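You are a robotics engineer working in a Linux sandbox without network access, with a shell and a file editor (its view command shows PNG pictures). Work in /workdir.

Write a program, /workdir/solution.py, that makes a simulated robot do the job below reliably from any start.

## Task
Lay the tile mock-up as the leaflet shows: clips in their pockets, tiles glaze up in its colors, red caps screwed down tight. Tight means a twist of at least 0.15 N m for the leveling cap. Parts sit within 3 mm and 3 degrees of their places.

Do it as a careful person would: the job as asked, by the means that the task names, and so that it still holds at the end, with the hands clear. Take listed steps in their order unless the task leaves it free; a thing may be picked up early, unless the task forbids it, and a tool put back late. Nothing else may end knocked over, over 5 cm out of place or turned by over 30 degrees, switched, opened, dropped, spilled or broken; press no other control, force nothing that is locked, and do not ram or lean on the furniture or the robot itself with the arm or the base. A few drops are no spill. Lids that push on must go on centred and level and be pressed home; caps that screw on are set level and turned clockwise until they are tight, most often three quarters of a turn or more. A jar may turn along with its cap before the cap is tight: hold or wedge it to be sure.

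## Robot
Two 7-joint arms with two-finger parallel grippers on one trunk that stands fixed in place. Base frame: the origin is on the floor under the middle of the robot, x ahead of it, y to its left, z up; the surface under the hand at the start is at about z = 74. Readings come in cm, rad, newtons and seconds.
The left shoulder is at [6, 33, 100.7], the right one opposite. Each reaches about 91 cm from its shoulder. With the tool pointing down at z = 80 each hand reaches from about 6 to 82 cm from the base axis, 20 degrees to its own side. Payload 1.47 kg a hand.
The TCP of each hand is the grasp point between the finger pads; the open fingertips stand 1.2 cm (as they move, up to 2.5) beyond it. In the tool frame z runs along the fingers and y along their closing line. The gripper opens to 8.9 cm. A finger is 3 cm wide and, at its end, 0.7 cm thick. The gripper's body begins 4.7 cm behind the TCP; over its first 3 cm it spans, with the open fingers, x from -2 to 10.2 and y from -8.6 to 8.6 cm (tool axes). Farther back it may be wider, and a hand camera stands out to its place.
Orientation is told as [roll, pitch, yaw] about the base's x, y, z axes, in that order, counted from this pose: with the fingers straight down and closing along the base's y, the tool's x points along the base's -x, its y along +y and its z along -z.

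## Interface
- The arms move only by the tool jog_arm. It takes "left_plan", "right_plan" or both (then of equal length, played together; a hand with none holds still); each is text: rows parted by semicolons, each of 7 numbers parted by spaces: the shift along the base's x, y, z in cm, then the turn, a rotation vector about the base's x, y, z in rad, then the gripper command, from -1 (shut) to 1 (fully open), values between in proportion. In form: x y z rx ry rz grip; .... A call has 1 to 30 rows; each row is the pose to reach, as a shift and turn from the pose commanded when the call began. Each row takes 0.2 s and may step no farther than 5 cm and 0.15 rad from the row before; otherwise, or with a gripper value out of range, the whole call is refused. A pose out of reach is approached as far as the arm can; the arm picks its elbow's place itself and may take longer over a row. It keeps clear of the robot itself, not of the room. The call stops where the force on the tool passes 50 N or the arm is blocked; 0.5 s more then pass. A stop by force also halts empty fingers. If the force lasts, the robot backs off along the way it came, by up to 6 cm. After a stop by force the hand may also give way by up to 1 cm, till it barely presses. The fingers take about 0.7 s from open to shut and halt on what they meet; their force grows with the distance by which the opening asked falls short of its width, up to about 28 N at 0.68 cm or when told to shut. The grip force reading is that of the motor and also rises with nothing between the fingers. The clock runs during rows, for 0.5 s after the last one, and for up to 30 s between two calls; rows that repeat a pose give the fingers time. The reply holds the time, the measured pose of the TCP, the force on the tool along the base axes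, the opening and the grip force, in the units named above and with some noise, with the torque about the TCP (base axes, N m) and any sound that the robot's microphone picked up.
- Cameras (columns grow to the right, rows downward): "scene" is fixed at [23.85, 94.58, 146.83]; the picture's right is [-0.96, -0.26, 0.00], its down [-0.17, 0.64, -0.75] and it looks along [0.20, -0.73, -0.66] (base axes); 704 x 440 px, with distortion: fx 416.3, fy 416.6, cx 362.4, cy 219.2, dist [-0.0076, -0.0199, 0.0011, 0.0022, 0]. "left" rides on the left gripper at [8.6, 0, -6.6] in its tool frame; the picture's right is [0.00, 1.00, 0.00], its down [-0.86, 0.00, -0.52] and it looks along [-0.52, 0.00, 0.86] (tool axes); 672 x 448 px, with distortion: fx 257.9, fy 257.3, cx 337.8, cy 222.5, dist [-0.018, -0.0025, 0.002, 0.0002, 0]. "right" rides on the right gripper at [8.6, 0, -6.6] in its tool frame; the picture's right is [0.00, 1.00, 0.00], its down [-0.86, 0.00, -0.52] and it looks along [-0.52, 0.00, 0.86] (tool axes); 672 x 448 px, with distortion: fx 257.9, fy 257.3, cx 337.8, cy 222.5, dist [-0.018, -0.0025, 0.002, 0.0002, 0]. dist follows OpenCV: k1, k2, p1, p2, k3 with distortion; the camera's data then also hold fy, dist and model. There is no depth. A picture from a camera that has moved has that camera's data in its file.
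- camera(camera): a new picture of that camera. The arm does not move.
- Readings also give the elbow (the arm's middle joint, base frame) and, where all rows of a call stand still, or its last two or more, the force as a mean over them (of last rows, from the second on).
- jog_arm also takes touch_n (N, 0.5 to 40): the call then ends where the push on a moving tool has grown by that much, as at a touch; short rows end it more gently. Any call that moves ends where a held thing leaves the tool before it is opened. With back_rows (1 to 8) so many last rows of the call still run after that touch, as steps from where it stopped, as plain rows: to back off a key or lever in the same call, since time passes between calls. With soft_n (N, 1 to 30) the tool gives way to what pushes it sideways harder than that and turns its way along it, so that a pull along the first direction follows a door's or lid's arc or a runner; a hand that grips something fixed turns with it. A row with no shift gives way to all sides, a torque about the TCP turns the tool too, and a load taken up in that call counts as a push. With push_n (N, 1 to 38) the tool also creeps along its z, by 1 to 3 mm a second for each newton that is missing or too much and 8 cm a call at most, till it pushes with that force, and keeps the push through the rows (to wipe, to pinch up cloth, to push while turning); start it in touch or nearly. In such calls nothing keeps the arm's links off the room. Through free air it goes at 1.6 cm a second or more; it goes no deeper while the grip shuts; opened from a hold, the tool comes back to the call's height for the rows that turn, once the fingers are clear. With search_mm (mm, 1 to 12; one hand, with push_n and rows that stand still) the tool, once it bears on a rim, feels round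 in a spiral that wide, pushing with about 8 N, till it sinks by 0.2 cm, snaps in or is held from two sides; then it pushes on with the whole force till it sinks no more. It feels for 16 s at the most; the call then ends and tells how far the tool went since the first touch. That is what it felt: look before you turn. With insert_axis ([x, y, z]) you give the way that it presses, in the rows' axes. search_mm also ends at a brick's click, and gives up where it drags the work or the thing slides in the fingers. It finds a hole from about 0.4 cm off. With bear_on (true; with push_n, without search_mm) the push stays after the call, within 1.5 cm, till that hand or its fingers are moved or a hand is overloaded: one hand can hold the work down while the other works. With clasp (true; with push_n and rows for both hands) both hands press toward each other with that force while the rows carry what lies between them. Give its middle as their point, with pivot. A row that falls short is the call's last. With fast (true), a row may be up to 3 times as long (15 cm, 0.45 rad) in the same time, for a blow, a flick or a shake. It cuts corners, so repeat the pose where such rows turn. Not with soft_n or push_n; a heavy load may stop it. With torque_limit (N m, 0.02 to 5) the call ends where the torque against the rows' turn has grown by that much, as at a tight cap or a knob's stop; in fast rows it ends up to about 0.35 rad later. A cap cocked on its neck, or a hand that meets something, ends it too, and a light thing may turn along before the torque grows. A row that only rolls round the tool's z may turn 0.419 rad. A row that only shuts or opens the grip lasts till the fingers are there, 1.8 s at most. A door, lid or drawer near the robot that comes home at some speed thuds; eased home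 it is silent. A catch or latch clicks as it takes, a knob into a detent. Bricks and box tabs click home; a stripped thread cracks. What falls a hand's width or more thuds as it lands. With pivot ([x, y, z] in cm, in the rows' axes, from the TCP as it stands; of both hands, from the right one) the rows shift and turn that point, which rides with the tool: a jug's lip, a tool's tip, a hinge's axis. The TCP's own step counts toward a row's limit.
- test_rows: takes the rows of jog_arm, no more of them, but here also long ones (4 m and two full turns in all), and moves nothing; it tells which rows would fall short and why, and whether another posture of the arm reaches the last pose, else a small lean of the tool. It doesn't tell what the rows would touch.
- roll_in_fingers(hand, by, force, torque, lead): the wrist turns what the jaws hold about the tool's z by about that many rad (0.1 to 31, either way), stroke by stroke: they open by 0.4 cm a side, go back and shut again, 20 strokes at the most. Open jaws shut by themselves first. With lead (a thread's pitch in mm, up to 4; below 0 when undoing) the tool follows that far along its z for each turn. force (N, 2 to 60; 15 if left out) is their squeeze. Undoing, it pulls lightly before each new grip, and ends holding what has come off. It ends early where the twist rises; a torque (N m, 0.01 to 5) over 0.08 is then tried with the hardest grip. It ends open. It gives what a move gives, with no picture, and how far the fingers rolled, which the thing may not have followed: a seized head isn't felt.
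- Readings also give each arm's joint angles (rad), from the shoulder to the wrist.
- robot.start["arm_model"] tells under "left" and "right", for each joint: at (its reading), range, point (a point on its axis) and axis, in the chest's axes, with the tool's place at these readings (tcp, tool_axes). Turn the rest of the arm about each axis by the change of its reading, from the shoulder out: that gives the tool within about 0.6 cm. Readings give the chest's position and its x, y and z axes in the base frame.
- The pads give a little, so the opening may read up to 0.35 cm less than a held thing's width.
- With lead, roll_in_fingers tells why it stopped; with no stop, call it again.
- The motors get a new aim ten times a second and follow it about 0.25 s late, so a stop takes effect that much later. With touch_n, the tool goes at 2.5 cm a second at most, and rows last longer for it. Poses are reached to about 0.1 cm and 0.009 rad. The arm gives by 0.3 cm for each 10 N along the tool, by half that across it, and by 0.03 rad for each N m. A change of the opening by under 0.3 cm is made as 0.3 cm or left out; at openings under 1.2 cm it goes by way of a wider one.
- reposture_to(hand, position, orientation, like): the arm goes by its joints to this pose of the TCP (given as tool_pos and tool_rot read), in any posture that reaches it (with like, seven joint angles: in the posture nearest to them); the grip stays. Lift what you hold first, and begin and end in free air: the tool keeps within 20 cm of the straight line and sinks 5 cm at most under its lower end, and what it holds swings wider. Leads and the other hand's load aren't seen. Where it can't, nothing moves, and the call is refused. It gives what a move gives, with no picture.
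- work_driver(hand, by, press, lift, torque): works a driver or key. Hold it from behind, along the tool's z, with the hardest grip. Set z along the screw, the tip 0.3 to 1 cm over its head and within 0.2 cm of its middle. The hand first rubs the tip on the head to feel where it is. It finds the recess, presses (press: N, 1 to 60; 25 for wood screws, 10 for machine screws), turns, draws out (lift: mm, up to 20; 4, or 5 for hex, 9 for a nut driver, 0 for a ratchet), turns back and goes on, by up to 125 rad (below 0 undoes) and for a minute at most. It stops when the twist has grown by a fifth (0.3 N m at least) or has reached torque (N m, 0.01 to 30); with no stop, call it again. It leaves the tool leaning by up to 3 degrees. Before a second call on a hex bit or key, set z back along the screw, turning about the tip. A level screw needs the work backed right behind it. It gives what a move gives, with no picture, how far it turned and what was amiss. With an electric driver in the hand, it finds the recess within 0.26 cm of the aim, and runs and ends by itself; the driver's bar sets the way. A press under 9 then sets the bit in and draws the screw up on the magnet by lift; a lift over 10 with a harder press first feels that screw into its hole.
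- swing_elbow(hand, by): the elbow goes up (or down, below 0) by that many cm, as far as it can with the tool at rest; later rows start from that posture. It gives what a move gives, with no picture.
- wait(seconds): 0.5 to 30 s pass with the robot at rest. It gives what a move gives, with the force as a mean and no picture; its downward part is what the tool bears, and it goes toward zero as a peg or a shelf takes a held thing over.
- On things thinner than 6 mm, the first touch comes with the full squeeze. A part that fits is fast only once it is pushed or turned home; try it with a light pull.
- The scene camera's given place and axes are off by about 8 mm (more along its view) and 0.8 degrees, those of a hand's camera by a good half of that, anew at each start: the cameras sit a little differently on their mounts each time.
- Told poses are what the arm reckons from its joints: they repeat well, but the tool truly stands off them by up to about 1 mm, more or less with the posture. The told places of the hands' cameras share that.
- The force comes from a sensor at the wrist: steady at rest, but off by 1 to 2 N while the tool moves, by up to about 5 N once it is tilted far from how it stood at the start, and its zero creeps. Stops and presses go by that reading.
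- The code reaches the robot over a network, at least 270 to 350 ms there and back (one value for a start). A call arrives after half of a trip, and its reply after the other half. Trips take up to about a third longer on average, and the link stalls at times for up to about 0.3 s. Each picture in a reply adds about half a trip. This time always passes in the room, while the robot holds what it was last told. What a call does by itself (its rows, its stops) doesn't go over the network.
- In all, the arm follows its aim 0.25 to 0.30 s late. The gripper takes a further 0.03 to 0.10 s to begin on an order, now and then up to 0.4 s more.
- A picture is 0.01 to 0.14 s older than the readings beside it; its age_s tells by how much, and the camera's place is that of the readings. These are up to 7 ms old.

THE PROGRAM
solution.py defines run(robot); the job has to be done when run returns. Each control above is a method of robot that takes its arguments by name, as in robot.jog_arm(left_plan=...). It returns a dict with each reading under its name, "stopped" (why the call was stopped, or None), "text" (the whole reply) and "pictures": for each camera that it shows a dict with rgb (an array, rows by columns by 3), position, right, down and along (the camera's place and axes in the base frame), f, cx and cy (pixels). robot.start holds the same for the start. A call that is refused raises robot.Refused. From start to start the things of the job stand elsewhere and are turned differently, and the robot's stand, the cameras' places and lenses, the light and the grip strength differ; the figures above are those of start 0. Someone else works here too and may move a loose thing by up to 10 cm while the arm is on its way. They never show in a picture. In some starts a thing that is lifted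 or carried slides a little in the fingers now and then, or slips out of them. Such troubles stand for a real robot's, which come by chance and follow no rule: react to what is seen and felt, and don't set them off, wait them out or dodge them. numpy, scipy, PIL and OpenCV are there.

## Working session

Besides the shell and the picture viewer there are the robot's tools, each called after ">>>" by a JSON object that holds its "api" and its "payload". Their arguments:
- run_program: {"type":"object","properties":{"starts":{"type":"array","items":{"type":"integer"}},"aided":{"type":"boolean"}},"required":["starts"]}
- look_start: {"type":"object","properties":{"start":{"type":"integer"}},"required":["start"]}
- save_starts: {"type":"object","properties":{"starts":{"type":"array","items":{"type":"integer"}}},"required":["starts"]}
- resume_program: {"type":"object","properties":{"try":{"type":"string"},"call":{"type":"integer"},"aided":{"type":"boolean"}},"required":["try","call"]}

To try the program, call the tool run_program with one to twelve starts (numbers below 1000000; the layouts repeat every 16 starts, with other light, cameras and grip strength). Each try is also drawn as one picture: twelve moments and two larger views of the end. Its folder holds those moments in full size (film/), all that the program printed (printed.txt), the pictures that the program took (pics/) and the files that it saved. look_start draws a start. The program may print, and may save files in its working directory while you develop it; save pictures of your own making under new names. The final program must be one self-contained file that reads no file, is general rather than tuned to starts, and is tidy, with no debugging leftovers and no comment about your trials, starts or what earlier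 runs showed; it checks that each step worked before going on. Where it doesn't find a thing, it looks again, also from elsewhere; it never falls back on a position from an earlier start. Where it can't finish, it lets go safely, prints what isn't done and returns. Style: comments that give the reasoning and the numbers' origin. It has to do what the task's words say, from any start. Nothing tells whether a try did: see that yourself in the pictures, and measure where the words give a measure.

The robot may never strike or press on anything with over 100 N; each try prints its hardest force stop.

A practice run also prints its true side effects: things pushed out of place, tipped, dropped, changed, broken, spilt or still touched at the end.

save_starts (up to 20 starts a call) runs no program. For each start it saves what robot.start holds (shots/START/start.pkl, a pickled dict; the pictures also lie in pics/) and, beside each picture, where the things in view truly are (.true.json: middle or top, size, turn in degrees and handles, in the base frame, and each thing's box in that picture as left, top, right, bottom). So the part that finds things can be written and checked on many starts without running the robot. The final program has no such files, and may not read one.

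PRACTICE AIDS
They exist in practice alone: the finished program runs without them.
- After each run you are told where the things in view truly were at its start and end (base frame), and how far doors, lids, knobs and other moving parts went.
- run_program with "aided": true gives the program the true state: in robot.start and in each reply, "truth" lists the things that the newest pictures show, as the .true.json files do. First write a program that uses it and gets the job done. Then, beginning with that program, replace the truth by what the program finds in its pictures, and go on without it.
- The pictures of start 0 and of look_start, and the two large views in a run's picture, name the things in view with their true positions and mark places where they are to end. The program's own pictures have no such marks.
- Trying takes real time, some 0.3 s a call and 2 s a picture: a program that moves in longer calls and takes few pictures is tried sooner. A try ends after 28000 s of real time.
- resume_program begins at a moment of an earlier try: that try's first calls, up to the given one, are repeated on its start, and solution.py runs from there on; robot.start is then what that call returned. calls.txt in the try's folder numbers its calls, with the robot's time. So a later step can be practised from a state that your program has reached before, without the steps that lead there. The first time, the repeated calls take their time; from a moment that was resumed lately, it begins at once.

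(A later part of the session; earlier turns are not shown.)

```bash
cd /workdir; cat src/e_plan.py
```

```text
# --------------------------------------------------------------------------------------
# Choosing how to take a part and put it down
# --------------------------------------------------------------------------------------

RELEASE = 0.8                       # the fingers open by this much to let go
ROUGH = 2.0                         # the cost of a hold that only serves to bring a part nearer
LEANS = (0, 0.12, 0.25, 0.4, 0.55, 0.7, 0.85)       # 0.55 adds about 12 cm to the reach

# Where a hand stands to take, press or leave a part, with which opening, and by how much
# that is higher than it would be with nothing in the fingers' way.
Stance = namedtuple("Stance", "cost tool opening lift")
# To carry a part to a pose.
Carry = namedtuple("Carry", "cost arm hold part target")
# To press on a spot of a tile, given in its frame, and so draw it along.
Slide = namedtuple("Slide", "arm part spot shift")


def list_holds(kind):
    """The ways to hold an upright part from above, the best first."""
    # Each: the tool's yaw on the part, the width, the height of the fingers' lowest corner
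    # over the part's underside, the shifts off its middle, and the cost.
    if kind == "clip":
        grips = [(0.0, 2 * STEM_HALF[1], 1.8, (0,), 0.0)]
        grips += [(yaw, 2 * STEM_HALF[0], 1.8, (0,), ROUGH) for yaw in (1.3, math.pi / 2, 1.84)]
    elif kind == "cap":
        grips = [(0.0, 2 * CAP_BODY, 1.0, (0,), 0.0)]
    elif TILE_HALF_LENGTH[kind] > 5:
        grips = [(0.0, 2 * TILE_HALF_WIDTH, 0.15, (0, 1, -1, 2, -2, 3.5, -3.5), 0.0)]
    else:
        grips = [(math.pi / 2, 2 * TILE_HALF_LENGTH[kind], 0.15, (0, 0.8, -0.8), 0.0),
                 (0.0, 2 * TILE_HALF_WIDTH, 0.15, (0, 1.5, -1.5), 0.2)]
    holds = []
    for (yaw, width, tip, shifts, cost), lean in product(grips, LEANS):
        tool = tool_pose((0, 0, 0), yaw, lean)
        if kind not in TILES:
            pinch = 0, 0, finger_length(width) - 0.6
            tip -= 0.9 * math.sin(lean)         # the lowest corner stands beside the part
        elif lean < 0.6:
            # The more they lean, the more the fingers take a tile with one corner only.
            pinch = -1.5 * lean / 0.7, 0, finger_length(width)
        else:
            continue
        height = tip + tool(pinch)[2] - tool((-1.5, 0, finger_length(width)))[2]
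        for shift in shifts:
            place = turn(yaw * UP) @ (shift, 0, height) - tool(pinch)
            holds.append(Hold(kind, tool.shifted(place).inverse(), width,
                              cost + 2 * lean + 0.25 * abs(shift), SYMMETRY[kind]))
    return sorted(holds, key=lambda hold: hold.cost)


HOLDS = {kind: list_holds(kind) for kind in STOCK}


def righting_holds(part):
    """Holds on the base of a toppled part, each with the lean at which to let go of it.

    The hand can lean from -0.15, where its camera nears the table, to 1.0. That turns
    the part by 66 degrees, and from under 60 it falls upright.
    """
    axes = part.pose.R
    downhill = np.cross(UP, axes[:, 2])         # a turn about this tilts it further
    if part.kind == "clip":
        side = int(abs(downhill @ axes[:, 1]) > abs(downhill @ axes[:, 0]))
        width, lines = 2 * PLATE_HALF[side], [axes[:, side] * np.sign(downhill @ axes[:, side])]
    else:
        width, lines = 2 * CAP_FLANGE, [downhill] if norm(downhill) > 0.4 else circle(1, 0, 6)
    ways = [(-1, -0.15, 1.0), (-1, 0.0, 1.0), (-1, 0.0, 0.85), (1, 1.0, -0.15), (1, 0.85, -0.15),
            (-1, 0.15, 1.0), (1, 0.7, -0.15)]
    # At the least it is laid down another way round, from which the next try can start.
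    ways += [(sign, lean, lean) for lean in (0.0, 0.4) for sign in (1, -1)]
    for (sign, first, last), line in product(ways, lines):
        tool = tool_pose((0, 0, 0), math.atan2(-sign * line[0], sign * line[1]), first)
        tool = tool.shifted(part.pose((0, 0, 0.2)) - tool((0, 0, finger_length(width) - 0.9)))
        yield Hold(part.kind, tool.inverse() * part.pose, width, ROUGH, 1), last


def cheapest(options):
    return min(filter(None, options), key=lambda option: option.cost, default=None)


class Planner:
    def __init__(self, bench):
        self.bench = bench
        self.failures = []          # (arm, tool pose) of the stances that haven't worked

    # ---- where a hand can stand ----

    def near(self, position, but=None, reach=14):
        """The obstacles that a hand at work there could meet."""
        bench = self.bench
        return [obstacle for obstacle in bench.low_obstacles(but) + [bench.board_obstacle()]
                if obstacle.distance(position) < reach]

    def has_room(self, arm, tool, opening):
        """Whether the arm reaches a pose and the one above it, clear of table and leaflet."""
        if arm.spare_reach(tool) < 0 or arm.spare_reach(tool.shifted(CARRY * UP)) < 0:
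            return False
        spheres = arm.spheres(tool, opening)
        return (spheres[:, 2] - spheres[:, 3]).min() > self.bench.table + 1 and clearance(
            np.r_[spheres, finger_spheres(tool, opening)], self.bench.tall_obstacles()) > 0.5

    def stance(self, arm, tool, width, opening, but, most_lift, margin):
        """The lowest Stance over a pose at which the fingers can open and shut, or None."""
        if not self.has_room(arm, tool, opening):
            return None
        spheres = np.r_[finger_spheres(tool, width), finger_spheres(tool, opening),
                        arm.spheres(tool, opening)]
        # The fingers' ends may come near a neighbour's top; the rest needs more room.
        spheres[spheres[:, 3] > 0, 3] += 0.15
        lifts = np.arange(0, most_lift + 0.01, 0.04)
        lifts = lifts[spheres[:, 2].min() + lifts > self.bench.table + 0.1]
        obstacles = self.near(tool.t, but)
        for lift in lifts:
            gap = clearance(spheres + (0, 0, lift, 0), obstacles)
            if gap > margin:
                failed = sum(other is arm and norm(pose.t - tool.t) < 2
                             and norm(turn_vector(pose.R @ tool.R.T)) < 0.1
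                             for other, pose in self.failures)
                return Stance(lift + failed + float(ramp(gap, 0.6, 0.0)), tool.shifted(lift * UP),
                              opening, lift)
        return None

    def to_take(self, arm, hold, part):
        """The best Stance to take a part with this hold, or None."""
        stances = []
        for pose in alike(part.pose, hold.turns):
            tool = pose * hold.pose.inverse()
            # Where room is short, the fingers pass a part at 3.5 mm, thrice the eye's error.
            for room, cost in ((1.6 if part.kind in TILES else 2.2, 0.0), (0.7, 0.8)):
                stance = self.stance(arm, tool, hold.width, min(FULL_OPENING, hold.width + room),
                                     part, 0.4 * part.stray, 0.12)
                if stance:
                    cost += stance.cost + 0.1 * abs(arm.twist(tool))
                    stances.append(stance._replace(cost=cost))
                    break
        return cheapest(stances)

    def to_leave(self, arm, hold, target, but=None):
        """The best Stance to leave a part at a pose, or None."""
        # A finger is too thick for a joint, so beside another a tile falls the last bit.
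        most_lift = TILE_HEIGHT if hold.kind in TILES or hold.turns == 1 else 0.0
        # Screwing turns the tool clockwise, so it begins on the other side.
        best_twist = 1.0 if hold.kind == "cap" else 0.0
        stances = [self.stance(arm, pose * hold.pose.inverse(), hold.width, hold.width + RELEASE,
                               but, most_lift, 0.06) for pose in alike(target, hold.turns)]
        return cheapest(stance._replace(cost=stance.cost + 0.1 * abs(arm.twist(stance.tool) - best_twist))
                        for stance in stances if stance)

    def to_press(self, arm, part, spot, shift):
        """A Stance for the shut fingers on a spot of a tile, with room to draw it, or None."""
        point = part.pose(spot)
        for lean, twist in product(LEANS[:1] + LEANS[2:], (0, 0.8, -0.8, 1.6, -1.6)):
            tool = arm.twisted(point, twist, lean)
            tool = tool.shifted(point - tool((-1.5 if lean else 0, 0, finger_length(0))))
            # Tiles as high as the one that is pressed don't count as in the way.
            if self.has_room(arm, tool, 0) and all(
                    self.stance(arm, tool.shifted(k * shift + 0.5 * UP), 0, 0, part, 0, 0.3)
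                    for k in np.linspace(0, 1, 2 + int(norm(shift) / 2))):
                return Stance(lean, tool, 0.0, 0.0)
        return None

    # ---- carrying ----

    def holds_for(self, kind, target, but=None):
        """(cost, arm, hold) of the ways to bring a part into its place on the board."""
        # A cap is screwed on with the tool along its stem.
        limit = {"cap": 0, "clip": ROUGH - 0.1}.get(kind, math.inf)
        ways = [(hold.cost + stance.cost, arm, hold)
                for arm, hold in product(self.bench.arms, HOLDS[kind])
                if hold.cost <= limit and (stance := self.to_leave(arm, hold, target, but))]
        return sorted(ways, key=lambda way: way[0])

    def direct(self, parts, target, ways):
        """The best Carry of one of the parts straight into its place, or None."""
        best = None
        for (cost, arm, hold), part in product(ways, parts):
            cost += 2 * (1 - min(part.score, 0.9))
            if best is None or cost < best.cost:
                stance = self.to_take(arm, hold, part)
                best = cheapest([best, stance and Carry(cost + stance.cost, arm, hold, part, target)])
        return best

    def is_on_table(self, part):
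        """Whether a part lies within what is known to be table."""
        edge = cv2.convexHull(np.float32(self.bench.table_top))
        return all(cv2.pointPolygonTest(edge, (float(x), float(y)), True) > -1
                   for x, y, _ in part.pieces()[0])

    def is_free(self, part, but, margin):
        obstacles = self.near(part.pose.t, but) + self.bench.tall_obstacles()
        return self.is_on_table(part) and clearance(part_spheres(part), obstacles) > margin

    def free_places(self, kind, near, but=None, margin=2.0):
        """Places on the table where a part could be put, as Parts, the nearest first."""
        bench = self.bench
        low, high = np.min(bench.table_top, 0), np.max(bench.table_top, 0)
        spots = np.array([(x, y, bench.table) for x in np.arange(low[0] + 2, high[0], 2.0)
                          for y in np.arange(low[1] + 2, high[1], 2.0)])
        room = min(SHAPES[kind][0][:, :2].max(0)) + margin
        for obstacle in bench.low_obstacles(but) + bench.tall_obstacles() + [bench.board_obstacle()]:
            spots = spots[obstacle.distance(spots) > room]
        for spot in spots[np.argsort(norm(spots - near))]:
            for yaw in np.radians(np.arange(0, 180, 180 if kind == "cap" else 30)):
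                part = Part(kind, Pose.level(*spot, yaw))
                if self.is_free(part, but, margin):
                    yield part

    def takes(self, part, limit=math.inf):
        """For each arm the first two ways to take a part, as (cost, arm, hold)."""
        takes = []
        for arm in self.bench.arms:
            stances = ((hold, self.to_take(arm, hold, part))
                       for hold in HOLDS[part.kind] if hold.cost < limit)
            takes += islice(((hold.cost + stance.cost, arm, hold) for hold, stance in stances
                             if stance and hold.cost + stance.cost < limit), 2)
        return sorted(takes, key=lambda take: take[0])

    def relay(self, parts, toward, ways=None):
        """A Carry to a free place on the table, from where one of the ways leads on, or None."""
        onward = ways and [way for way in ways if way[0] < ways[0][0] + 0.5][:6]
        choices = [(takes, part) for part in parts if (takes := self.takes(part))]
        for takes, part in sorted(choices, key=lambda c: c[0][0][0] + 2 * (1 - c[1].score)):
            # With no way to go on by, it is only to be put out of the way.
            but, margin = (part, 2.0) if onward else (None, 3.0)
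            for stop in self.free_places(part.kind, (part.pose.t + toward) / 2, but, margin):
                if onward and all(arm.spare_reach(arm.twisted(stop.pose.t, 0)) < 2 for _, arm, _ in onward):
                    continue
                for cost, arm, hold in takes:
                    if self.to_leave(arm, hold, stop.pose, part) and (not onward or any(
                            self.to_take(arm, hold, stop) for _, arm, hold in onward)):
                        return Carry(cost, arm, hold, part, stop.pose)
        return None

    def tilted_places(self, arm, hold, lean, near, but=None):
        """Poses on free places for a part that a hand lets go of at a lean."""
        # Leaning sideways, the wrist stays well bent.
        for place, twist in product(islice(self.free_places("cap", near, but, 4.0), 150), (1.8, -1.8)):
            pose = Pose(place.pose.t, (arm.twisted(place.pose.t, twist, lean) * hold.pose).R)
            yield pose.shifted((self.bench.table - part_spheres(Part(hold.kind, pose))[:, 2].min()) * UP)

    def righting(self, part):
        """A Carry that lets a toppled part fall upright on a free place, or None."""
        for (hold, lean), arm in product(righting_holds(part), self.bench.arms):
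            if self.to_take(arm, hold, part):
                for target in self.tilted_places(arm, hold, lean, part.pose.t, part):
                    if self.to_leave(arm, hold, target, part):
                        return Carry(ROUGH, arm, hold, part, target)
        return None

    # ---- sliding ----

    def can_slide(self, part, shift):
        """Whether a tile would get no nearer than 6 mm, or than it is, to anything."""
        way = np.linspace(0, 1, 2 + int(norm(shift) / 0.7))[:, None, None] * np.r_[shift, 0]
        spheres = part_spheres(part)
        return all(clearance(spheres + way, [obstacle]) > min(0.6, clearance(spheres, [obstacle]) - 0.1)
                   for obstacle in self.near(part.pose.t, part, 30) + self.bench.tall_obstacles())

    def slide(self, parts):
        """The shortest Slide that brings one of the tiles to where it can be taken, or None."""
        bench, spot = self.bench, TILE_HEIGHT * UP
        for limit, length, part in product((0.9, 1.8), (2, 4, 6, 9, 12, 15, 18), parts):
            for shift in circle(length, 0, 16):
                end = Part(part.kind, Pose.level(*(part.pose.t + shift)[:2], bench.table, part.pose.yaw))
                if clearance(part_spheres(end), [bench.board_obstacle()]) < 0:
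                    end.pose.t[2] = max(part.pose.t[2], bench.board.t[2] + RIB_HEIGHT)
                if self.can_slide(part, shift) and self.is_on_table(end):
                    with bench.without(part):
                        takeable = self.takes(end, limit)
                    for arm in bench.arms if takeable else ():
                        if self.to_press(arm, part, spot, shift):
                            return Slide(arm, part, spot, shift)
        return None

    def nudge(self, part, target):
        """A Slide that draws a tile into its cell by the end that is most amiss, or None."""
        if part.kind not in TILES or apart(part.kind, part.pose, target) > 2:
            return None
        home = min(alike(target, 2), key=lambda pose: abs(wrap(pose.yaw - part.pose.yaw)))
        spots = [np.array([side * (TILE_HALF_LENGTH[part.kind] - 2.5), 0, TILE_HEIGHT])
                 for side in (-1, 1)]
        spot = max(spots, key=lambda spot: norm(home(spot) - part.pose(spot)))
        shift = (home(spot) - part.pose(spot)) * (1, 1, 0)
        # The fingers lag by some 1.5 mm as they draw.
        shift += 0.15 * unit(shift)
        return next((Slide(arm, part, spot, shift) for arm in self.bench.arms
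                     if self.to_press(arm, part, spot, shift)), None)

    # ---- what to do next ----

    def fetch(self, parts, target):
        """The Carry or Slide that gets one of the parts nearer to its place, or None."""
        kind = parts[0].kind
        ways = self.holds_for(kind, target)
        move = self.direct(parts, target, ways) or self.relay(parts, target.t, ways)
        if move is None and kind in TILES:
            move = self.slide(parts)
        return move or self.make_room(parts)

    def make_room(self, parts):
        """A Carry that takes away a neighbour which keeps the fingers from a part, or None."""
        bench = self.bench
        for part, other in product(parts, bench.loose):
            if other not in parts and clearance(part_spheres(part), part_obstacles(other)) < 10:
                with bench.without(other):
                    helps = self.takes(part) or part.kind in TILES and self.slide([part])
                if helps and (move := self.relay([other], 2 * other.pose.t - part.pose.t)):
                    return move
        return None

    def next_move(self, kind, target):
        """Parts that have fallen come first, from the top down: they may be in the way."""
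        bench = self.bench
        strays = sorted((part for part in bench.loose if part.stray), key=lambda part: -part.pose.t[2])
        if not strays:
            parts = [part for part in bench.loose if part.kind == kind]
            return self.fetch(parts, target)
        part = strays[0]
        if part.pose.tilt > TOPPLED and part.kind not in TILES:
            return self.righting(part) or self.make_room([part])
        if part.kind == kind and len(strays) == 1:
            return self.nudge(part, target) or self.fetch([part], target)
        return self.relay([part], part.pose.t) or (self.slide([part]) if part.kind in TILES else None)
```

```bash
cd /workdir; cat src/f_job.py; cat src/dev.py src/x_job.py src/x_drop.py src/x_exp.py show.sh embed.py
```

```text
# --------------------------------------------------------------------------------------
# Handling one part
# --------------------------------------------------------------------------------------

THREAD_START = 1.86                 # a cap slides down its stem till it is this high over the floor
THREAD_LEAD = 2.5                   # mm a turn
TWIST = 0.25                        # N m: well over the 0.15 asked, and the pads still hold
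DOWNWARD = [0, 0, -1]


def follow_load(arm, view, fresh=False):
    """Keeps up with a load that slides along the pads or turns between them.

    The first look after the grip tells how the camera misjudges this load in this hold.
    """
    kind, pose = arm.load.kind, arm.load.pose
    if fresh:
        arm.load_bias = Pose()
    if arm.load.turns == 1:         # a toppled part isn't set down exactly
        return
    seen = arm.load_bias * pose
    fit = fit_edges([(view, view.clear(hide_load=False))], arm.pose,
                    lambda eye: placed(part_edges(kind, seen.local(eye)), seen),
                    np.array([0.2, 0.03, 0.4, 0.005, 0.06, 0.005]), (12, 6, 3, 2))
    slide = arm.pose.inverse() * fit.pose
    change = apart(kind, slide * pose, pose) if fit.share > 0.6 else 0
    # The misjudgement is up to 3.5 mm at a corner; it changes by under 2 from look to look.
    if fresh and 0 < change < 0.45:
        arm.load_bias = slide
    elif change > 0.2:
        arm.load = arm.load._replace(pose=slide * pose)


class Handler:
    def __init__(self, bench):
        self.bench, self.planner = bench, Planner(bench)
        self.trying = None          # the arm and the tool pose of the stance now being tried

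    # ---- taking, sliding and putting down ----

    def go_over(self, arm, stance):
        self.trying = arm, stance.tool
        opening = arm.opening if arm.load else stance.opening
        self.bench.travel(arm, self.bench.above(stance.tool, opening, arm.load),
                          None if arm.load else opening)

    def approach(self, arm, part, stance_for):
        """Goes over a loose part and looks, till it lies where it is expected.

        Returns the part as seen from there, and the stance for it.
        """
        bench, settled = self.bench, False
        for _ in range(4):
            stance = stance_for(part)
            if stance is None:
                break
            if settled:
                return part, stance
            self.go_over(arm, stance)
            if part.stray:          # one view can't better the three that found it
                return part, stance
            shown = [new for new in bench.note(arm.view()) if new.kind == part.kind]
            seen = min(shown, key=lambda new: norm(new.pose.t - part.pose.t), default=None)
            if seen is None or not overlap(seen, part):
                bench.loose = [other for other in bench.loose if other is not part]
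                raise Astray(part.kind, part.pose.t, "isn't where it was")
            settled, part = apart(part.kind, seen.pose, part.pose) < 0.8, seen
        raise Setback(f"the {arm.side} hand can't get at a {NAMES[part.kind]}")

    def reach_round(self, arm, hold, part):
        """Brings the open fingers down on both sides of a part. Returns it and the stance."""
        part, stance = self.approach(arm, part, lambda part: self.planner.to_take(arm, hold, part))
        if abs(stance.opening - arm.asked_opening) > 0.1:
            arm.set_opening(stance.opening)
        self.bench.loose.remove(part)
        if arm.feel(stance.tool):
            raise Astray(part.kind, part.pose.t, "is in the fingers' way")
        return part, stance

    def take(self, arm, hold, part):
        part, stance = self.reach_round(arm, hold, part)
        arm.set_opening(0)
        if not max(0.15, hold.width - 0.45) < arm.opening < hold.width + 0.25:
            arm.set_opening(stance.opening)
            raise Astray(part.kind, part.pose.t, "isn't squarely between the fingers")
        # The fingers have pushed the part to their middle and turned it square to them.
        error = arm.pose.inverse() * stance.tool.shifted(-stance.lift * UP)
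        error = Pose(error.t * (1, 0, 1), turn(turn_vector(error.R) * (0, 1, 0)))
        arm.load = hold._replace(pose=error * hold.pose)
        follow_load(arm, arm.view(), fresh=True)
        self.bench.rise(arm)

    def slide(self, arm, part, spot, shift):
        """Draws a tile along under the fingertips, which hold better than the table does."""
        part, stance = self.approach(arm, part, lambda part: self.planner.to_press(arm, part, spot, shift))
        self.bench.loose.remove(part)
        touched = arm.feel(stance.tool.shifted(-0.5 * UP), 0.3, expected=0.9)
        if not touched or arm.pose.t[2] > stance.tool.t[2] + 0.5:
            raise Astray(part.kind, part.pose.t, "isn't under the fingers")
        rows = [arm.aim] * 3 + arm.line(arm.aim.shifted(shift), 0.7)
        arm.play(rows, [0] * len(rows), push_n=14, insert_axis=DOWNWARD)
        self.bench.rise(arm)
        if part.stray:
            raise Astray(part.kind, part.pose.t + shift, "has been drawn along")
        self.bench.loose.append(Part(part.kind, part.pose.shifted(shift), 0.75, 40))

    def let_go(self, arm, room=RELEASE):
        opening, arm.load = arm.load.width + room, None
        arm.set_opening(opening)
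        self.bench.rise(arm)

    def put_down(self, arm, pose):
        """Sets the load on the table at a pose, after a look whether it is still free."""
        bench, kind = self.bench, arm.load.kind
        stance = self.planner.to_leave(arm, arm.load, pose)
        if stance:
            self.go_over(arm, stance)
            view = arm.view()
            follow_load(arm, view)
            bench.note(view)
            stance = self.planner.to_leave(arm, arm.load, pose)
        if stance is None or not self.planner.is_free(Part(kind, pose), None, 1.0):
            raise Setback(f"a {NAMES[kind]} can't be put down there")
        touched = arm.feel(stance.tool.shifted(-0.4 * UP), 0.4, expected=0.7)
        rest = arm.pose * arm.load.pose
        if not touched or arm.pose.t[2] > stance.tool.t[2] + 0.6:
            raise Setback(f"a {NAMES[kind]} doesn't come down on the table")
        toppled = arm.load.turns == 1
        self.let_go(arm, 2.0 if toppled else RELEASE)
        if toppled:
            raise Astray(kind, rest.t, "has been let fall upright")
        bench.loose.append(Part(kind, Pose.level(*rest.t[:2], bench.table, rest.yaw), 0.9, 20))

    def clear_hand(self, arm):
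        """Puts the load down on the nearest free place."""
        if arm.load.turns == 1:
            poses = self.planner.tilted_places(arm, arm.load, lean_of(arm.aim), arm.pose.t)
        else:
            poses = (part.pose for part in self.planner.free_places(arm.load.kind, arm.pose.t))
        for pose in islice(poses, 400):
            if self.planner.to_leave(arm, arm.load, pose):
                return self.put_down(arm, pose)
        raise Setback(f"there is no place to put a {NAMES[arm.load.kind]} down")

    # ---- setting a part into its place ----

    def aim_at(self, arm, step):
        """Carries the load over its place and looks, till it is right over it.

        Returns the Stance for it.
        """
        bench = self.bench
        board, settled = bench.board, False
        for _ in range(4):
            stance = self.planner.to_leave(arm, arm.load, board * step.pose)
            if stance is None:
                break
            if settled:
                return stance
            self.go_over(arm, stance)
            view = arm.view()
            follow_load(arm, view)
            before, board = board, bench.refit_board(view)
            settled = board is not None and norm(board(step.pose.t) - before(step.pose.t)) < 0.6
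            if board is None:
                bench.find_board([view])
                board = bench.board
        raise Setback(f"the {arm.side} hand can't bring a {NAMES[step.kind]} to its place")

    def load_offset(self, arm, step):
        """Where the load is, seen from its place, after a new look at both."""
        view = arm.view()
        follow_load(arm, view)
        board = self.bench.refit_board(view)
        if board is None:
            raise Setback("the board isn't where it was")
        return (board * step.pose).local((arm.pose * arm.load.pose).t)

    def inspect(self, arm, step):
        """Books a step as done if the picture bears that out."""
        bench = self.bench
        if not bench.is_in_place(step, bench.looks_at_board([arm.view()])):
            raise Astray(step.kind, bench.board(step.pose.t), "doesn't show in its place")
        bench.laid.append(step)

    def set_clip(self, arm, step):
        tool = self.aim_at(arm, step).tool
        arm.move(tool.shifted((arm.aim.t[2] - tool.t[2]) * UP))
        arm.feel(tool.shifted(-0.3 * UP), expected=0.5)
        offset = self.load_offset(arm, step)
        if norm(offset[:2]) > 0.4 or offset[2] > 1.2:
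            raise Setback("a clip misses its pocket")
        if offset[2] > 0.3:
            # The pocket leaves 0.5 mm a side. A clip that is in would drag the board round.
            arm.play([arm.aim] * 5, [0] * 5, push_n=10, search_mm=3, insert_axis=DOWNWARD)
        self.let_go(arm)
        self.inspect(arm, step)

    def set_tile(self, arm, step):
        stance = self.aim_at(arm, step)
        tool = stance.tool.shifted(-stance.lift * UP)
        # The stems leave 0.7 mm beside a tile, so it passes them 3 mm farther off.
        row = step.pose.t[1]
        away = self.bench.board.R[:, 1] * np.sign(abs(row) - 5.5) * np.sign(row)
        arm.move(tool.shifted(0.3 * away + (arm.aim.t[2] - tool.t[2]) * UP))
        if (arm.feel(tool.shifted(0.3 * away + 1.3 * UP))
                or arm.feel(tool.shifted(0.05 * away + max(stance.lift, 0.1) * UP), 0.3)):
            raise Setback("a tile meets something on its way down")
        if norm(self.load_offset(arm, step)[:2]) > 0.25:
            raise Setback("a tile isn't over its cell")
        self.let_go(arm)
        self.inspect(arm, step)

    def set_cap(self, arm, step):
        tool = self.aim_at(arm, step).tool
        start = THREAD_START - step.pose.t[2]
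        arm.move(tool.shifted((arm.aim.t[2] - tool.t[2]) * UP))
        arm.feel(tool.shifted((start - 0.4) * UP), 0.3, expected=0.6)
        offset = self.load_offset(arm, step)
        if norm(offset[:2]) > 0.5:
            raise Setback("a cap misses its stem")
        if offset[2] > start + 0.4:
            arm.play([arm.aim] * 5, [0] * 5, push_n=8, search_mm=3, insert_axis=DOWNWARD)
            if self.load_offset(arm, step)[2] > start + 0.4:
                raise Setback("a cap doesn't go onto its stem")
        # A quarter turn under a light push starts the thread before the fingers let go.
        stem = Pose((arm.pose * arm.load.pose).t)
        rows = [stem * Pose.level(0, 0, 0, -0.133 * k) * stem.inverse() * arm.aim
                for k in range(1, 13)]
        arm.play(rows, [0] * len(rows), push_n=4)
        if norm(arm.load.pose(CAP_HEIGHT / 2 * UP)[:2]) > 0.3 or abs(lean_of(arm.aim)) > 0.05:
            self.let_go(arm)
            raise Astray("cap", stem.t, "has slid off the tool's axis")
        arm.load = None
        self.screw_down(arm, step)

    def screw_down(self, arm, step):
        """Turns the cap between the fingers till it is tight; that takes 17 to 18 rad."""
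        for _ in range(2):
            stopped = arm.call(arm.robot.roll_in_fingers, hand=arm.side, by=20, force=15,
                               torque=TWIST, lead=THREAD_LEAD)["stopped"]
            arm.aim, arm.asked_opening = arm.pose, arm.opening
            if stopped:
                break
        if arm.opening < 2 * CAP_BODY + RELEASE:
            arm.set_opening(2 * CAP_BODY + 1.4)
        self.bench.rise(arm)
        if "torque asked" not in str(stopped):
            self.bench.park(arm)
            raise Astray("cap", self.bench.board(step.pose.t), "isn't tight")
        self.inspect(arm, step)

    def screw_on(self, part, step):
        """Goes on screwing a cap that has been left on its thread."""
        upright = Pose(part.pose.t)
        move = self.planner.direct([part], upright, self.planner.holds_for("cap", upright, part))
        if move is None:
            raise Setback("no hand gets at a cap on its stem")
        self.reach_round(move.arm, move.hold, part)
        self.screw_down(move.arm, step)


# --------------------------------------------------------------------------------------
# The job
# --------------------------------------------------------------------------------------

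PATIENCE = 24                       # so many things are tried for one part before giving up


class Job:
    def __init__(self, robot):
        self.bench = Bench(robot)
        self.handler = Handler(self.bench)
        self.planner = self.handler.planner
        self.leads = []             # (place, kind) to look over before going on
        self.settings = 0           # how often the part in hand has been brought to its place
        self.last_setback = None

    def carry(self, arm, step):
        """Sets the part in hand. After two tries in vain it is put down, to be taken anew."""
        if self.settings >= 2 or arm.load.kind != step.kind:
            self.handler.clear_hand(arm)
            self.leads.append((self.bench.board(step.pose.t), None))
            return
        self.settings += 1
        setters = {"clip": self.handler.set_clip, "cap": self.handler.set_cap}
        setters.get(step.kind, self.handler.set_tile)(arm, step)

    def fetch(self, step):
        bench, handler = self.bench, self.handler
        if not any(part.kind == step.kind for part in bench.loose):
            bench.search(step)
            if not any(part.kind == step.kind for part in bench.loose):
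                raise GiveUp(f"a {NAMES[step.kind]} isn't to be found")
        for part, stem in product(bench.loose, CAP_STEPS):
            x, y, z = bench.board.local(part.pose.t)
            if (part.kind == "cap" and stem not in bench.laid and part.pose.tilt < 0.2
                    and norm(stem.pose.t[:2] - (x, y)) < 0.6 and z < THREAD_START + 0.3):
                part.pose = Pose(part.pose.t)
                return handler.screw_on(part, stem)
        target = bench.board * step.pose
        move = self.planner.next_move(step.kind, target)
        if move is None:
            part = max(bench.loose, key=lambda part: (part.stray, part.kind == step.kind))
            bench.loose.remove(part)
            raise Astray(part.kind, part.pose.t, "lies where no hand gets at it")
        if isinstance(move, Slide):
            return handler.slide(*move)
        self.settings = 0 if move.target is target else 2
        handler.take(move.arm, move.hold, move.part)
        if move.target is not target:
            handler.put_down(move.arm, move.target)

    def advance(self, step):
        """Does the next thing that is needed for a step, or only looks if there is none."""
        holder = next((arm for arm in self.bench.arms if arm.load), None)
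        if holder:
            self.carry(holder, step)
        elif self.leads:
            place, kind = self.leads[-1]
            self.bench.look_over(place, step, kind)
            self.leads.pop()
        else:
            self.fetch(step)

    def attempt(self, action, *arguments):
        """Runs an action, and learns from a setback. Returns whether there was none."""
        self.handler.trying = None
        try:
            action(*arguments)
            return True
        except Setback as setback:
            self.last_setback = setback
            if isinstance(setback, Astray):
                self.leads.append((setback.place, setback.kind))
            if self.handler.trying:
                self.planner.failures.append(self.handler.trying)
            return False

    def complete(self, steps):
        """Works till the steps are all done, always at the first one that isn't."""
        laid, most, tries = self.bench.laid, 0, 0
        while (step := next((step for step in steps if step not in laid), None)) or self.leads:
            most, tries = max(most, len(laid)), 0 if len(laid) > most else tries + 1
            if tries > PATIENCE:
                raise GiveUp(self.last_setback)
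            self.attempt(self.advance, step)

    def work(self):
        if not any(self.attempt(self.bench.set_up) for _ in range(3)):
            raise GiveUp(self.last_setback)
        # Each stage is looked over before the next one pins it down.
        for steps in (CLIP_STEPS, CLIP_STEPS + TILE_STEPS, STEPS):
            self.complete(steps)
            self.leads.append((self.bench.board.t, None))
            self.complete(steps)

    def withdraw(self):
        """Puts down what is in hand, and takes both hands away."""
        for arm in self.bench.arms:
            for _ in range(3):
                if arm.load:
                    self.attempt(self.handler.clear_hand, arm)
            if not any(self.attempt(self.bench.park, arm) for _ in range(2)):
                print(f"The {arm.side} arm can't withdraw: {self.last_setback}.")


def run(robot):
    job = Job(robot)
    try:
        job.work()
        print("The mock-up is laid: 4 clips, 10 tiles, 4 caps tight.")
    except GiveUp as reason:
        undone = [NAMES[step.kind] for step in STEPS if step not in job.bench.laid]
        print(f"Stopped: {reason}. Not in place: {', '.join(undone) or 'nothing, but unchecked'}.")
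    job.withdraw()
import pickle as _pk, time as _time, traceback as _tb
_LOG=open('log.txt','w')
def log(*a): print(*a,file=_LOG,flush=True)
def fp(p): return '(%.2f %.2f %.2f y%.1f t%.1f)'%(*p.t,math.degrees(p.yaw),math.degrees(p.tilt))
_STD=('stopped','text','clock','truth','pictures','chest position','chest axes','taken')
class Rec:
    def __init__(s,r): s.r=r;s.start=r.start;s.Refused=r.Refused;s.n=0;s.f=open('rec.pkl','wb');s.truth=r.start.get('truth');_pk.dump(('start',{},dict(r.start)),s.f)
    def __getattr__(s,name):
        def call(**kw):
            try: r=getattr(s.r,name)(**kw)
            except s.r.Refused as e: log('REFUSED',name,kw,e);raise
            s.n+=1;_pk.dump((name,kw,dict(r)),s.f);s.f.flush();s.truth=r.get('truth',s.truth)
            ex={k:v for k,v in r.items() if k not in _STD and not k.startswith(('left_','right_')) and 'joints allow' not in k and 'as much as was asked' not in str(v)}
            if name in('camera','test_rows'): log('  #%d'%s.n,name,kw.get('camera',''),ex or '');return r
            h='left' if 'left_plan' in kw or kw.get('hand')=='left' else 'right' if name!='wait' else getattr(s,'h','left');s.h=h
            log('  #%d %.0fs'%(s.n,r['clock']),name[:4],h[0],{k:v for k,v in kw.items() if 'plan' not in k and k!='hand'} or '',r[h+'_tool_pos'],r[h+'_tool_rot'],'F',r[h+'_force'],'M',r[h+'_moment'],'w',r[h+'_width'],'el',round(r[h+'_elbow'][2]),'q7',r[h+'_joint angles'][6],'STOP' if r['stopped'] else '',ex or '')
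            return r
        return call
def _pp(p): return None if p is None else (p.t,p.R)
def _up(p): return None if p is None else Pose(*p)
def dump(b):
    parts=lambda L:[(p.kind,_pp(p.pose),p.score,p.distance,p.stray) for p in L]
    return dict(board=_pp(b.board),leaf=_pp(b.leaflet),loose=parts(b.loose),laid=parts(b.laid),top=np.array(b.table_top),arm_model=b.robot.start['arm_model'],
        cams={a.side:(a.camera.mount,a.camera.wood) for a in b.arms},extra={k:getattr(b,k) for k in('rows','tight') if hasattr(b,k)})
def undump(b,S):
    parts=lambda L:[Part(k,_up(p),*r) for k,p,*r in L]
    b.board,b.leaflet,b.loose,b.laid,b.table_top=_up(S['board']),_up(S['leaf']),parts(S['loose']),parts(S['laid']),list(S['top'])
    b.laid[:]=[min(STEPS,key=lambda s:norm(s.pose.t-p.pose.t)) for p in b.laid]
    for a in b.arms: a.camera.mount,a.camera.wood=S['cams'][a.side];a.camera.calibrated=True
    for k,v in S.get('extra',{}).items(): setattr(b,k,v)
def fparts(L): return ' '.join('%s%s s%.2f%s;'%(p.kind[:2],fp(p.pose),p.score,' STRAY'*p.stray) for p in L)
_CTX={};_BENCH=[]
_bi=Bench.__init__
def _init(s,robot): _BENCH[:]=[s];_bi(s,robot)
Bench.__init__=_init
_av=Arm.view
def _view(s,reply=None):
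    if reply is not None and s.side not in reply.get('pictures',{}): return None
    v=_av(s,reply)
    if reply is None:
        import sys
        st=dump(_BENCH[0]);st.pop('arm_model')
        _CTX[s.robot.n]=dict(st,side=s.side,tool=_pp(s.pose),opening=s.opening,load=s.load and s.load._replace(pose=_pp(s.load.pose))._asdict(),caller=sys._getframe(1).f_code.co_name)
        _pk.dump(_CTX,open('ctx.pkl','wb'))
    return v
Arm.view=_view

def _wrap(cls,name,after=None,before=None):
    f=getattr(cls,name)
    def g(*a,**k):
        if before: before(*a,**k)
        r=f(*a,**k)
        if after: after(r,*a,**k)
        return r
    setattr(cls,name,g)
def _rel(a,b):
    d=a.inverse()*b;return '%s r%s'%(d.t.round(2),np.degrees(turn_vector(d.R)).round(1))
def _fh(h):
    t=h.pose.inverse();return '%s w%.1f lean%.2f c%.2f'%(h.kind,h.width,lean_of(t),h.cost)
_fb=fit_board
def fit_board(view,guess,spread,laid=(),others=(),reaches=(6,3,2)):
    f=_fb(view,guess,spread,laid,others,reaches)
    if spread is BOARD_SPREAD: log('   board',fp(f.pose),_rel(guess,f.pose),'sh%.2f n%d'%(f.share,f.count),f.spread[:2].round(3))
    return f
_fl=fit_load
def fit_load(arm,view,*a,**k):
    f=_fl(arm,view,*a,**k);log('   load',arm.load.kind,_rel(arm.pose,f.pose),'mid',(arm.pose.local(f.pose(arm.load.pose.t))-arm.load.pose.t).round(2),'sh%.2f n%d'%(f.share,f.count),f.spread[[0,2,4]].round(2),_true(arm));return f
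def _true(arm):
    T=[t for t in arm.robot.truth or [] if 'board' not in t['name']]
    if not T: return ''
    p=arm.pose*arm.load.pose;c=p((0,0,max(q[:,2].max() for q in SHAPES[arm.load.kind])/2));t=min(T,key=lambda t:norm(t['centre']-c))
    return 'TRUE %s tilt%s'%(((t['centre']-c)@arm.pose.R).round(2),t.get('tilt'))
_wrap(Job,'noted',before=lambda s,e:log('SETBACK',e))
_wrap(Job,'look_for',before=lambda s,e:log('LOST',e,e.place))
_wrap(Handler,'take',before=lambda s,arm,hold,part:log('TAKE',arm.side,_fh(hold),fp(part.pose)))
_wrap(Handler,'hover',after=lambda r,*a:log('   seen',fparts([r[0]])))
_wrap(Handler,'put_down',before=lambda s,arm,pose:log('PUT',fp(pose)))
_wrap(Handler,'load_offset',after=lambda r,*a:log('   offset',r.round(2)))
_wrap(Handler,'inspect',after=lambda r,s,arm,part:log('INSPECT',part.kind,_rel(r[0]*part.pose,r[1].pose),'sh%.2f'%r[1].share,'flat',_rel(r[0]*part.pose,r[2].pose),'sh%.2f n%d'%(r[2].share,r[2].count)))
def run(robot):
    resumed='arm_model' not in robot.start
    if resumed: robot.start=dict(robot.start,arm_model=STATE['arm_model'])
    robot=Rec(robot);job=Job(robot);b=job.bench
    try:
        if resumed: undump(b,STATE)
        else: b.set_up()
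        for step in steps()[len(b.laid):]:
            log('STEP',len(b.laid),step.kind,step.pose.t,'call',robot.n,'cpu %.0f'%_time.process_time());_pk.dump(dump(b),open('state%d.pkl'%len(b.laid),'wb'))
            job.lay(step)
        for a in b.arms: b.park(a)
        print('DONE')
    except Exception as e: log(_tb.format_exc());print('FAILED at',len(b.laid),e)
def drop(job,kind,where,twist,lean,height,on_board=True,spin=0):
    b=job.bench;P=job.planner
    place=b.board((*where,0)) if on_board else np.r_[where,0]
    opts=[(c+norm(place-arm.shoulder)/20+9*(norm((place-arm.shoulder)[:2])>62),arm,hold,p) for p in b.loose if p.kind==kind and p.score>.5 for c,arm,hold in P.best_takes(p) if (hold.cost>=ROUGH)==bool(spin)] 
    if spin: opts=[(norm(place-arm.shoulder),arm,h,p) for p in b.loose if p.kind==kind for arm in b.arms for h in HOLDS[kind] if h.cost==ROUGH and P.to_take(arm,h,p)]
    _,arm,hold,p=min(opts,key=lambda o:o[0])
    job.handler.take(arm,hold,p)
    tool=arm.twisted(np.r_[place[:2],b.table+height+3],twist,lean);tool=tool.shifted(np.r_[place[:2],b.table+height]-(tool*arm.load.pose).t)
    b.travel(arm,b.above(tool,arm.opening,arm.load))
    if arm.aim.t[2]>tool.t[2]+.1: arm.move(tool)
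    arm.load=None;arm.set_opening(min(8.9,arm.opening+2.5));arm.move(arm.aim.shifted(4*UP))
    log('DROPPED',kind,'call',b.robot.n,place[:2].round(2).tolist());_pk.dump(dump(b),open('state_c%d.pkl'%b.robot.n,'wb'))
    b.look_round(place);log('VIEWS',kind,b.robot.n,place[:2].round(2).tolist())
def run(robot):
    robot.start=dict(robot.start,arm_model=STATE['arm_model'])
    robot=Rec(robot);job=Job(robot);undump(job.bench,STATE)
    try: experiment(job);print('DONE')
    except Exception as e: log(_tb.format_exc());print('FAILED',e)
def tru(b,p):
    t=min((t for t in b.robot.truth if 'board' not in t['name']),key=lambda t:norm((t['centre']-p)[:2]));return {k:t[k] for k in t if k in('name','centre','turn','tilt')}
#!/bin/bash
# show.sh run [from-pattern] : compact log
sed -n "/${2:-STEP}/,\$p" runs/$1/log.txt | sed -E 's/ M \[[^]]*\]//; s/ el [0-9]+ q7 [-0-9.]+//; s/jog_ //; s/\{.touch_n.: 5\}/T/' | grep -v '^\s*[\^~]*\s*$' | cut -c1-${W:-170}
# embed.py state.pkl -> src/x_state.py
import sys,base64,pickle
open('src/x_state.py','w').write('import base64 as _b64\nSTATE=_pk.loads(_b64.b64decode(%r))\n'%base64.b64encode(open(sys.argv[1],'rb').read()))
```

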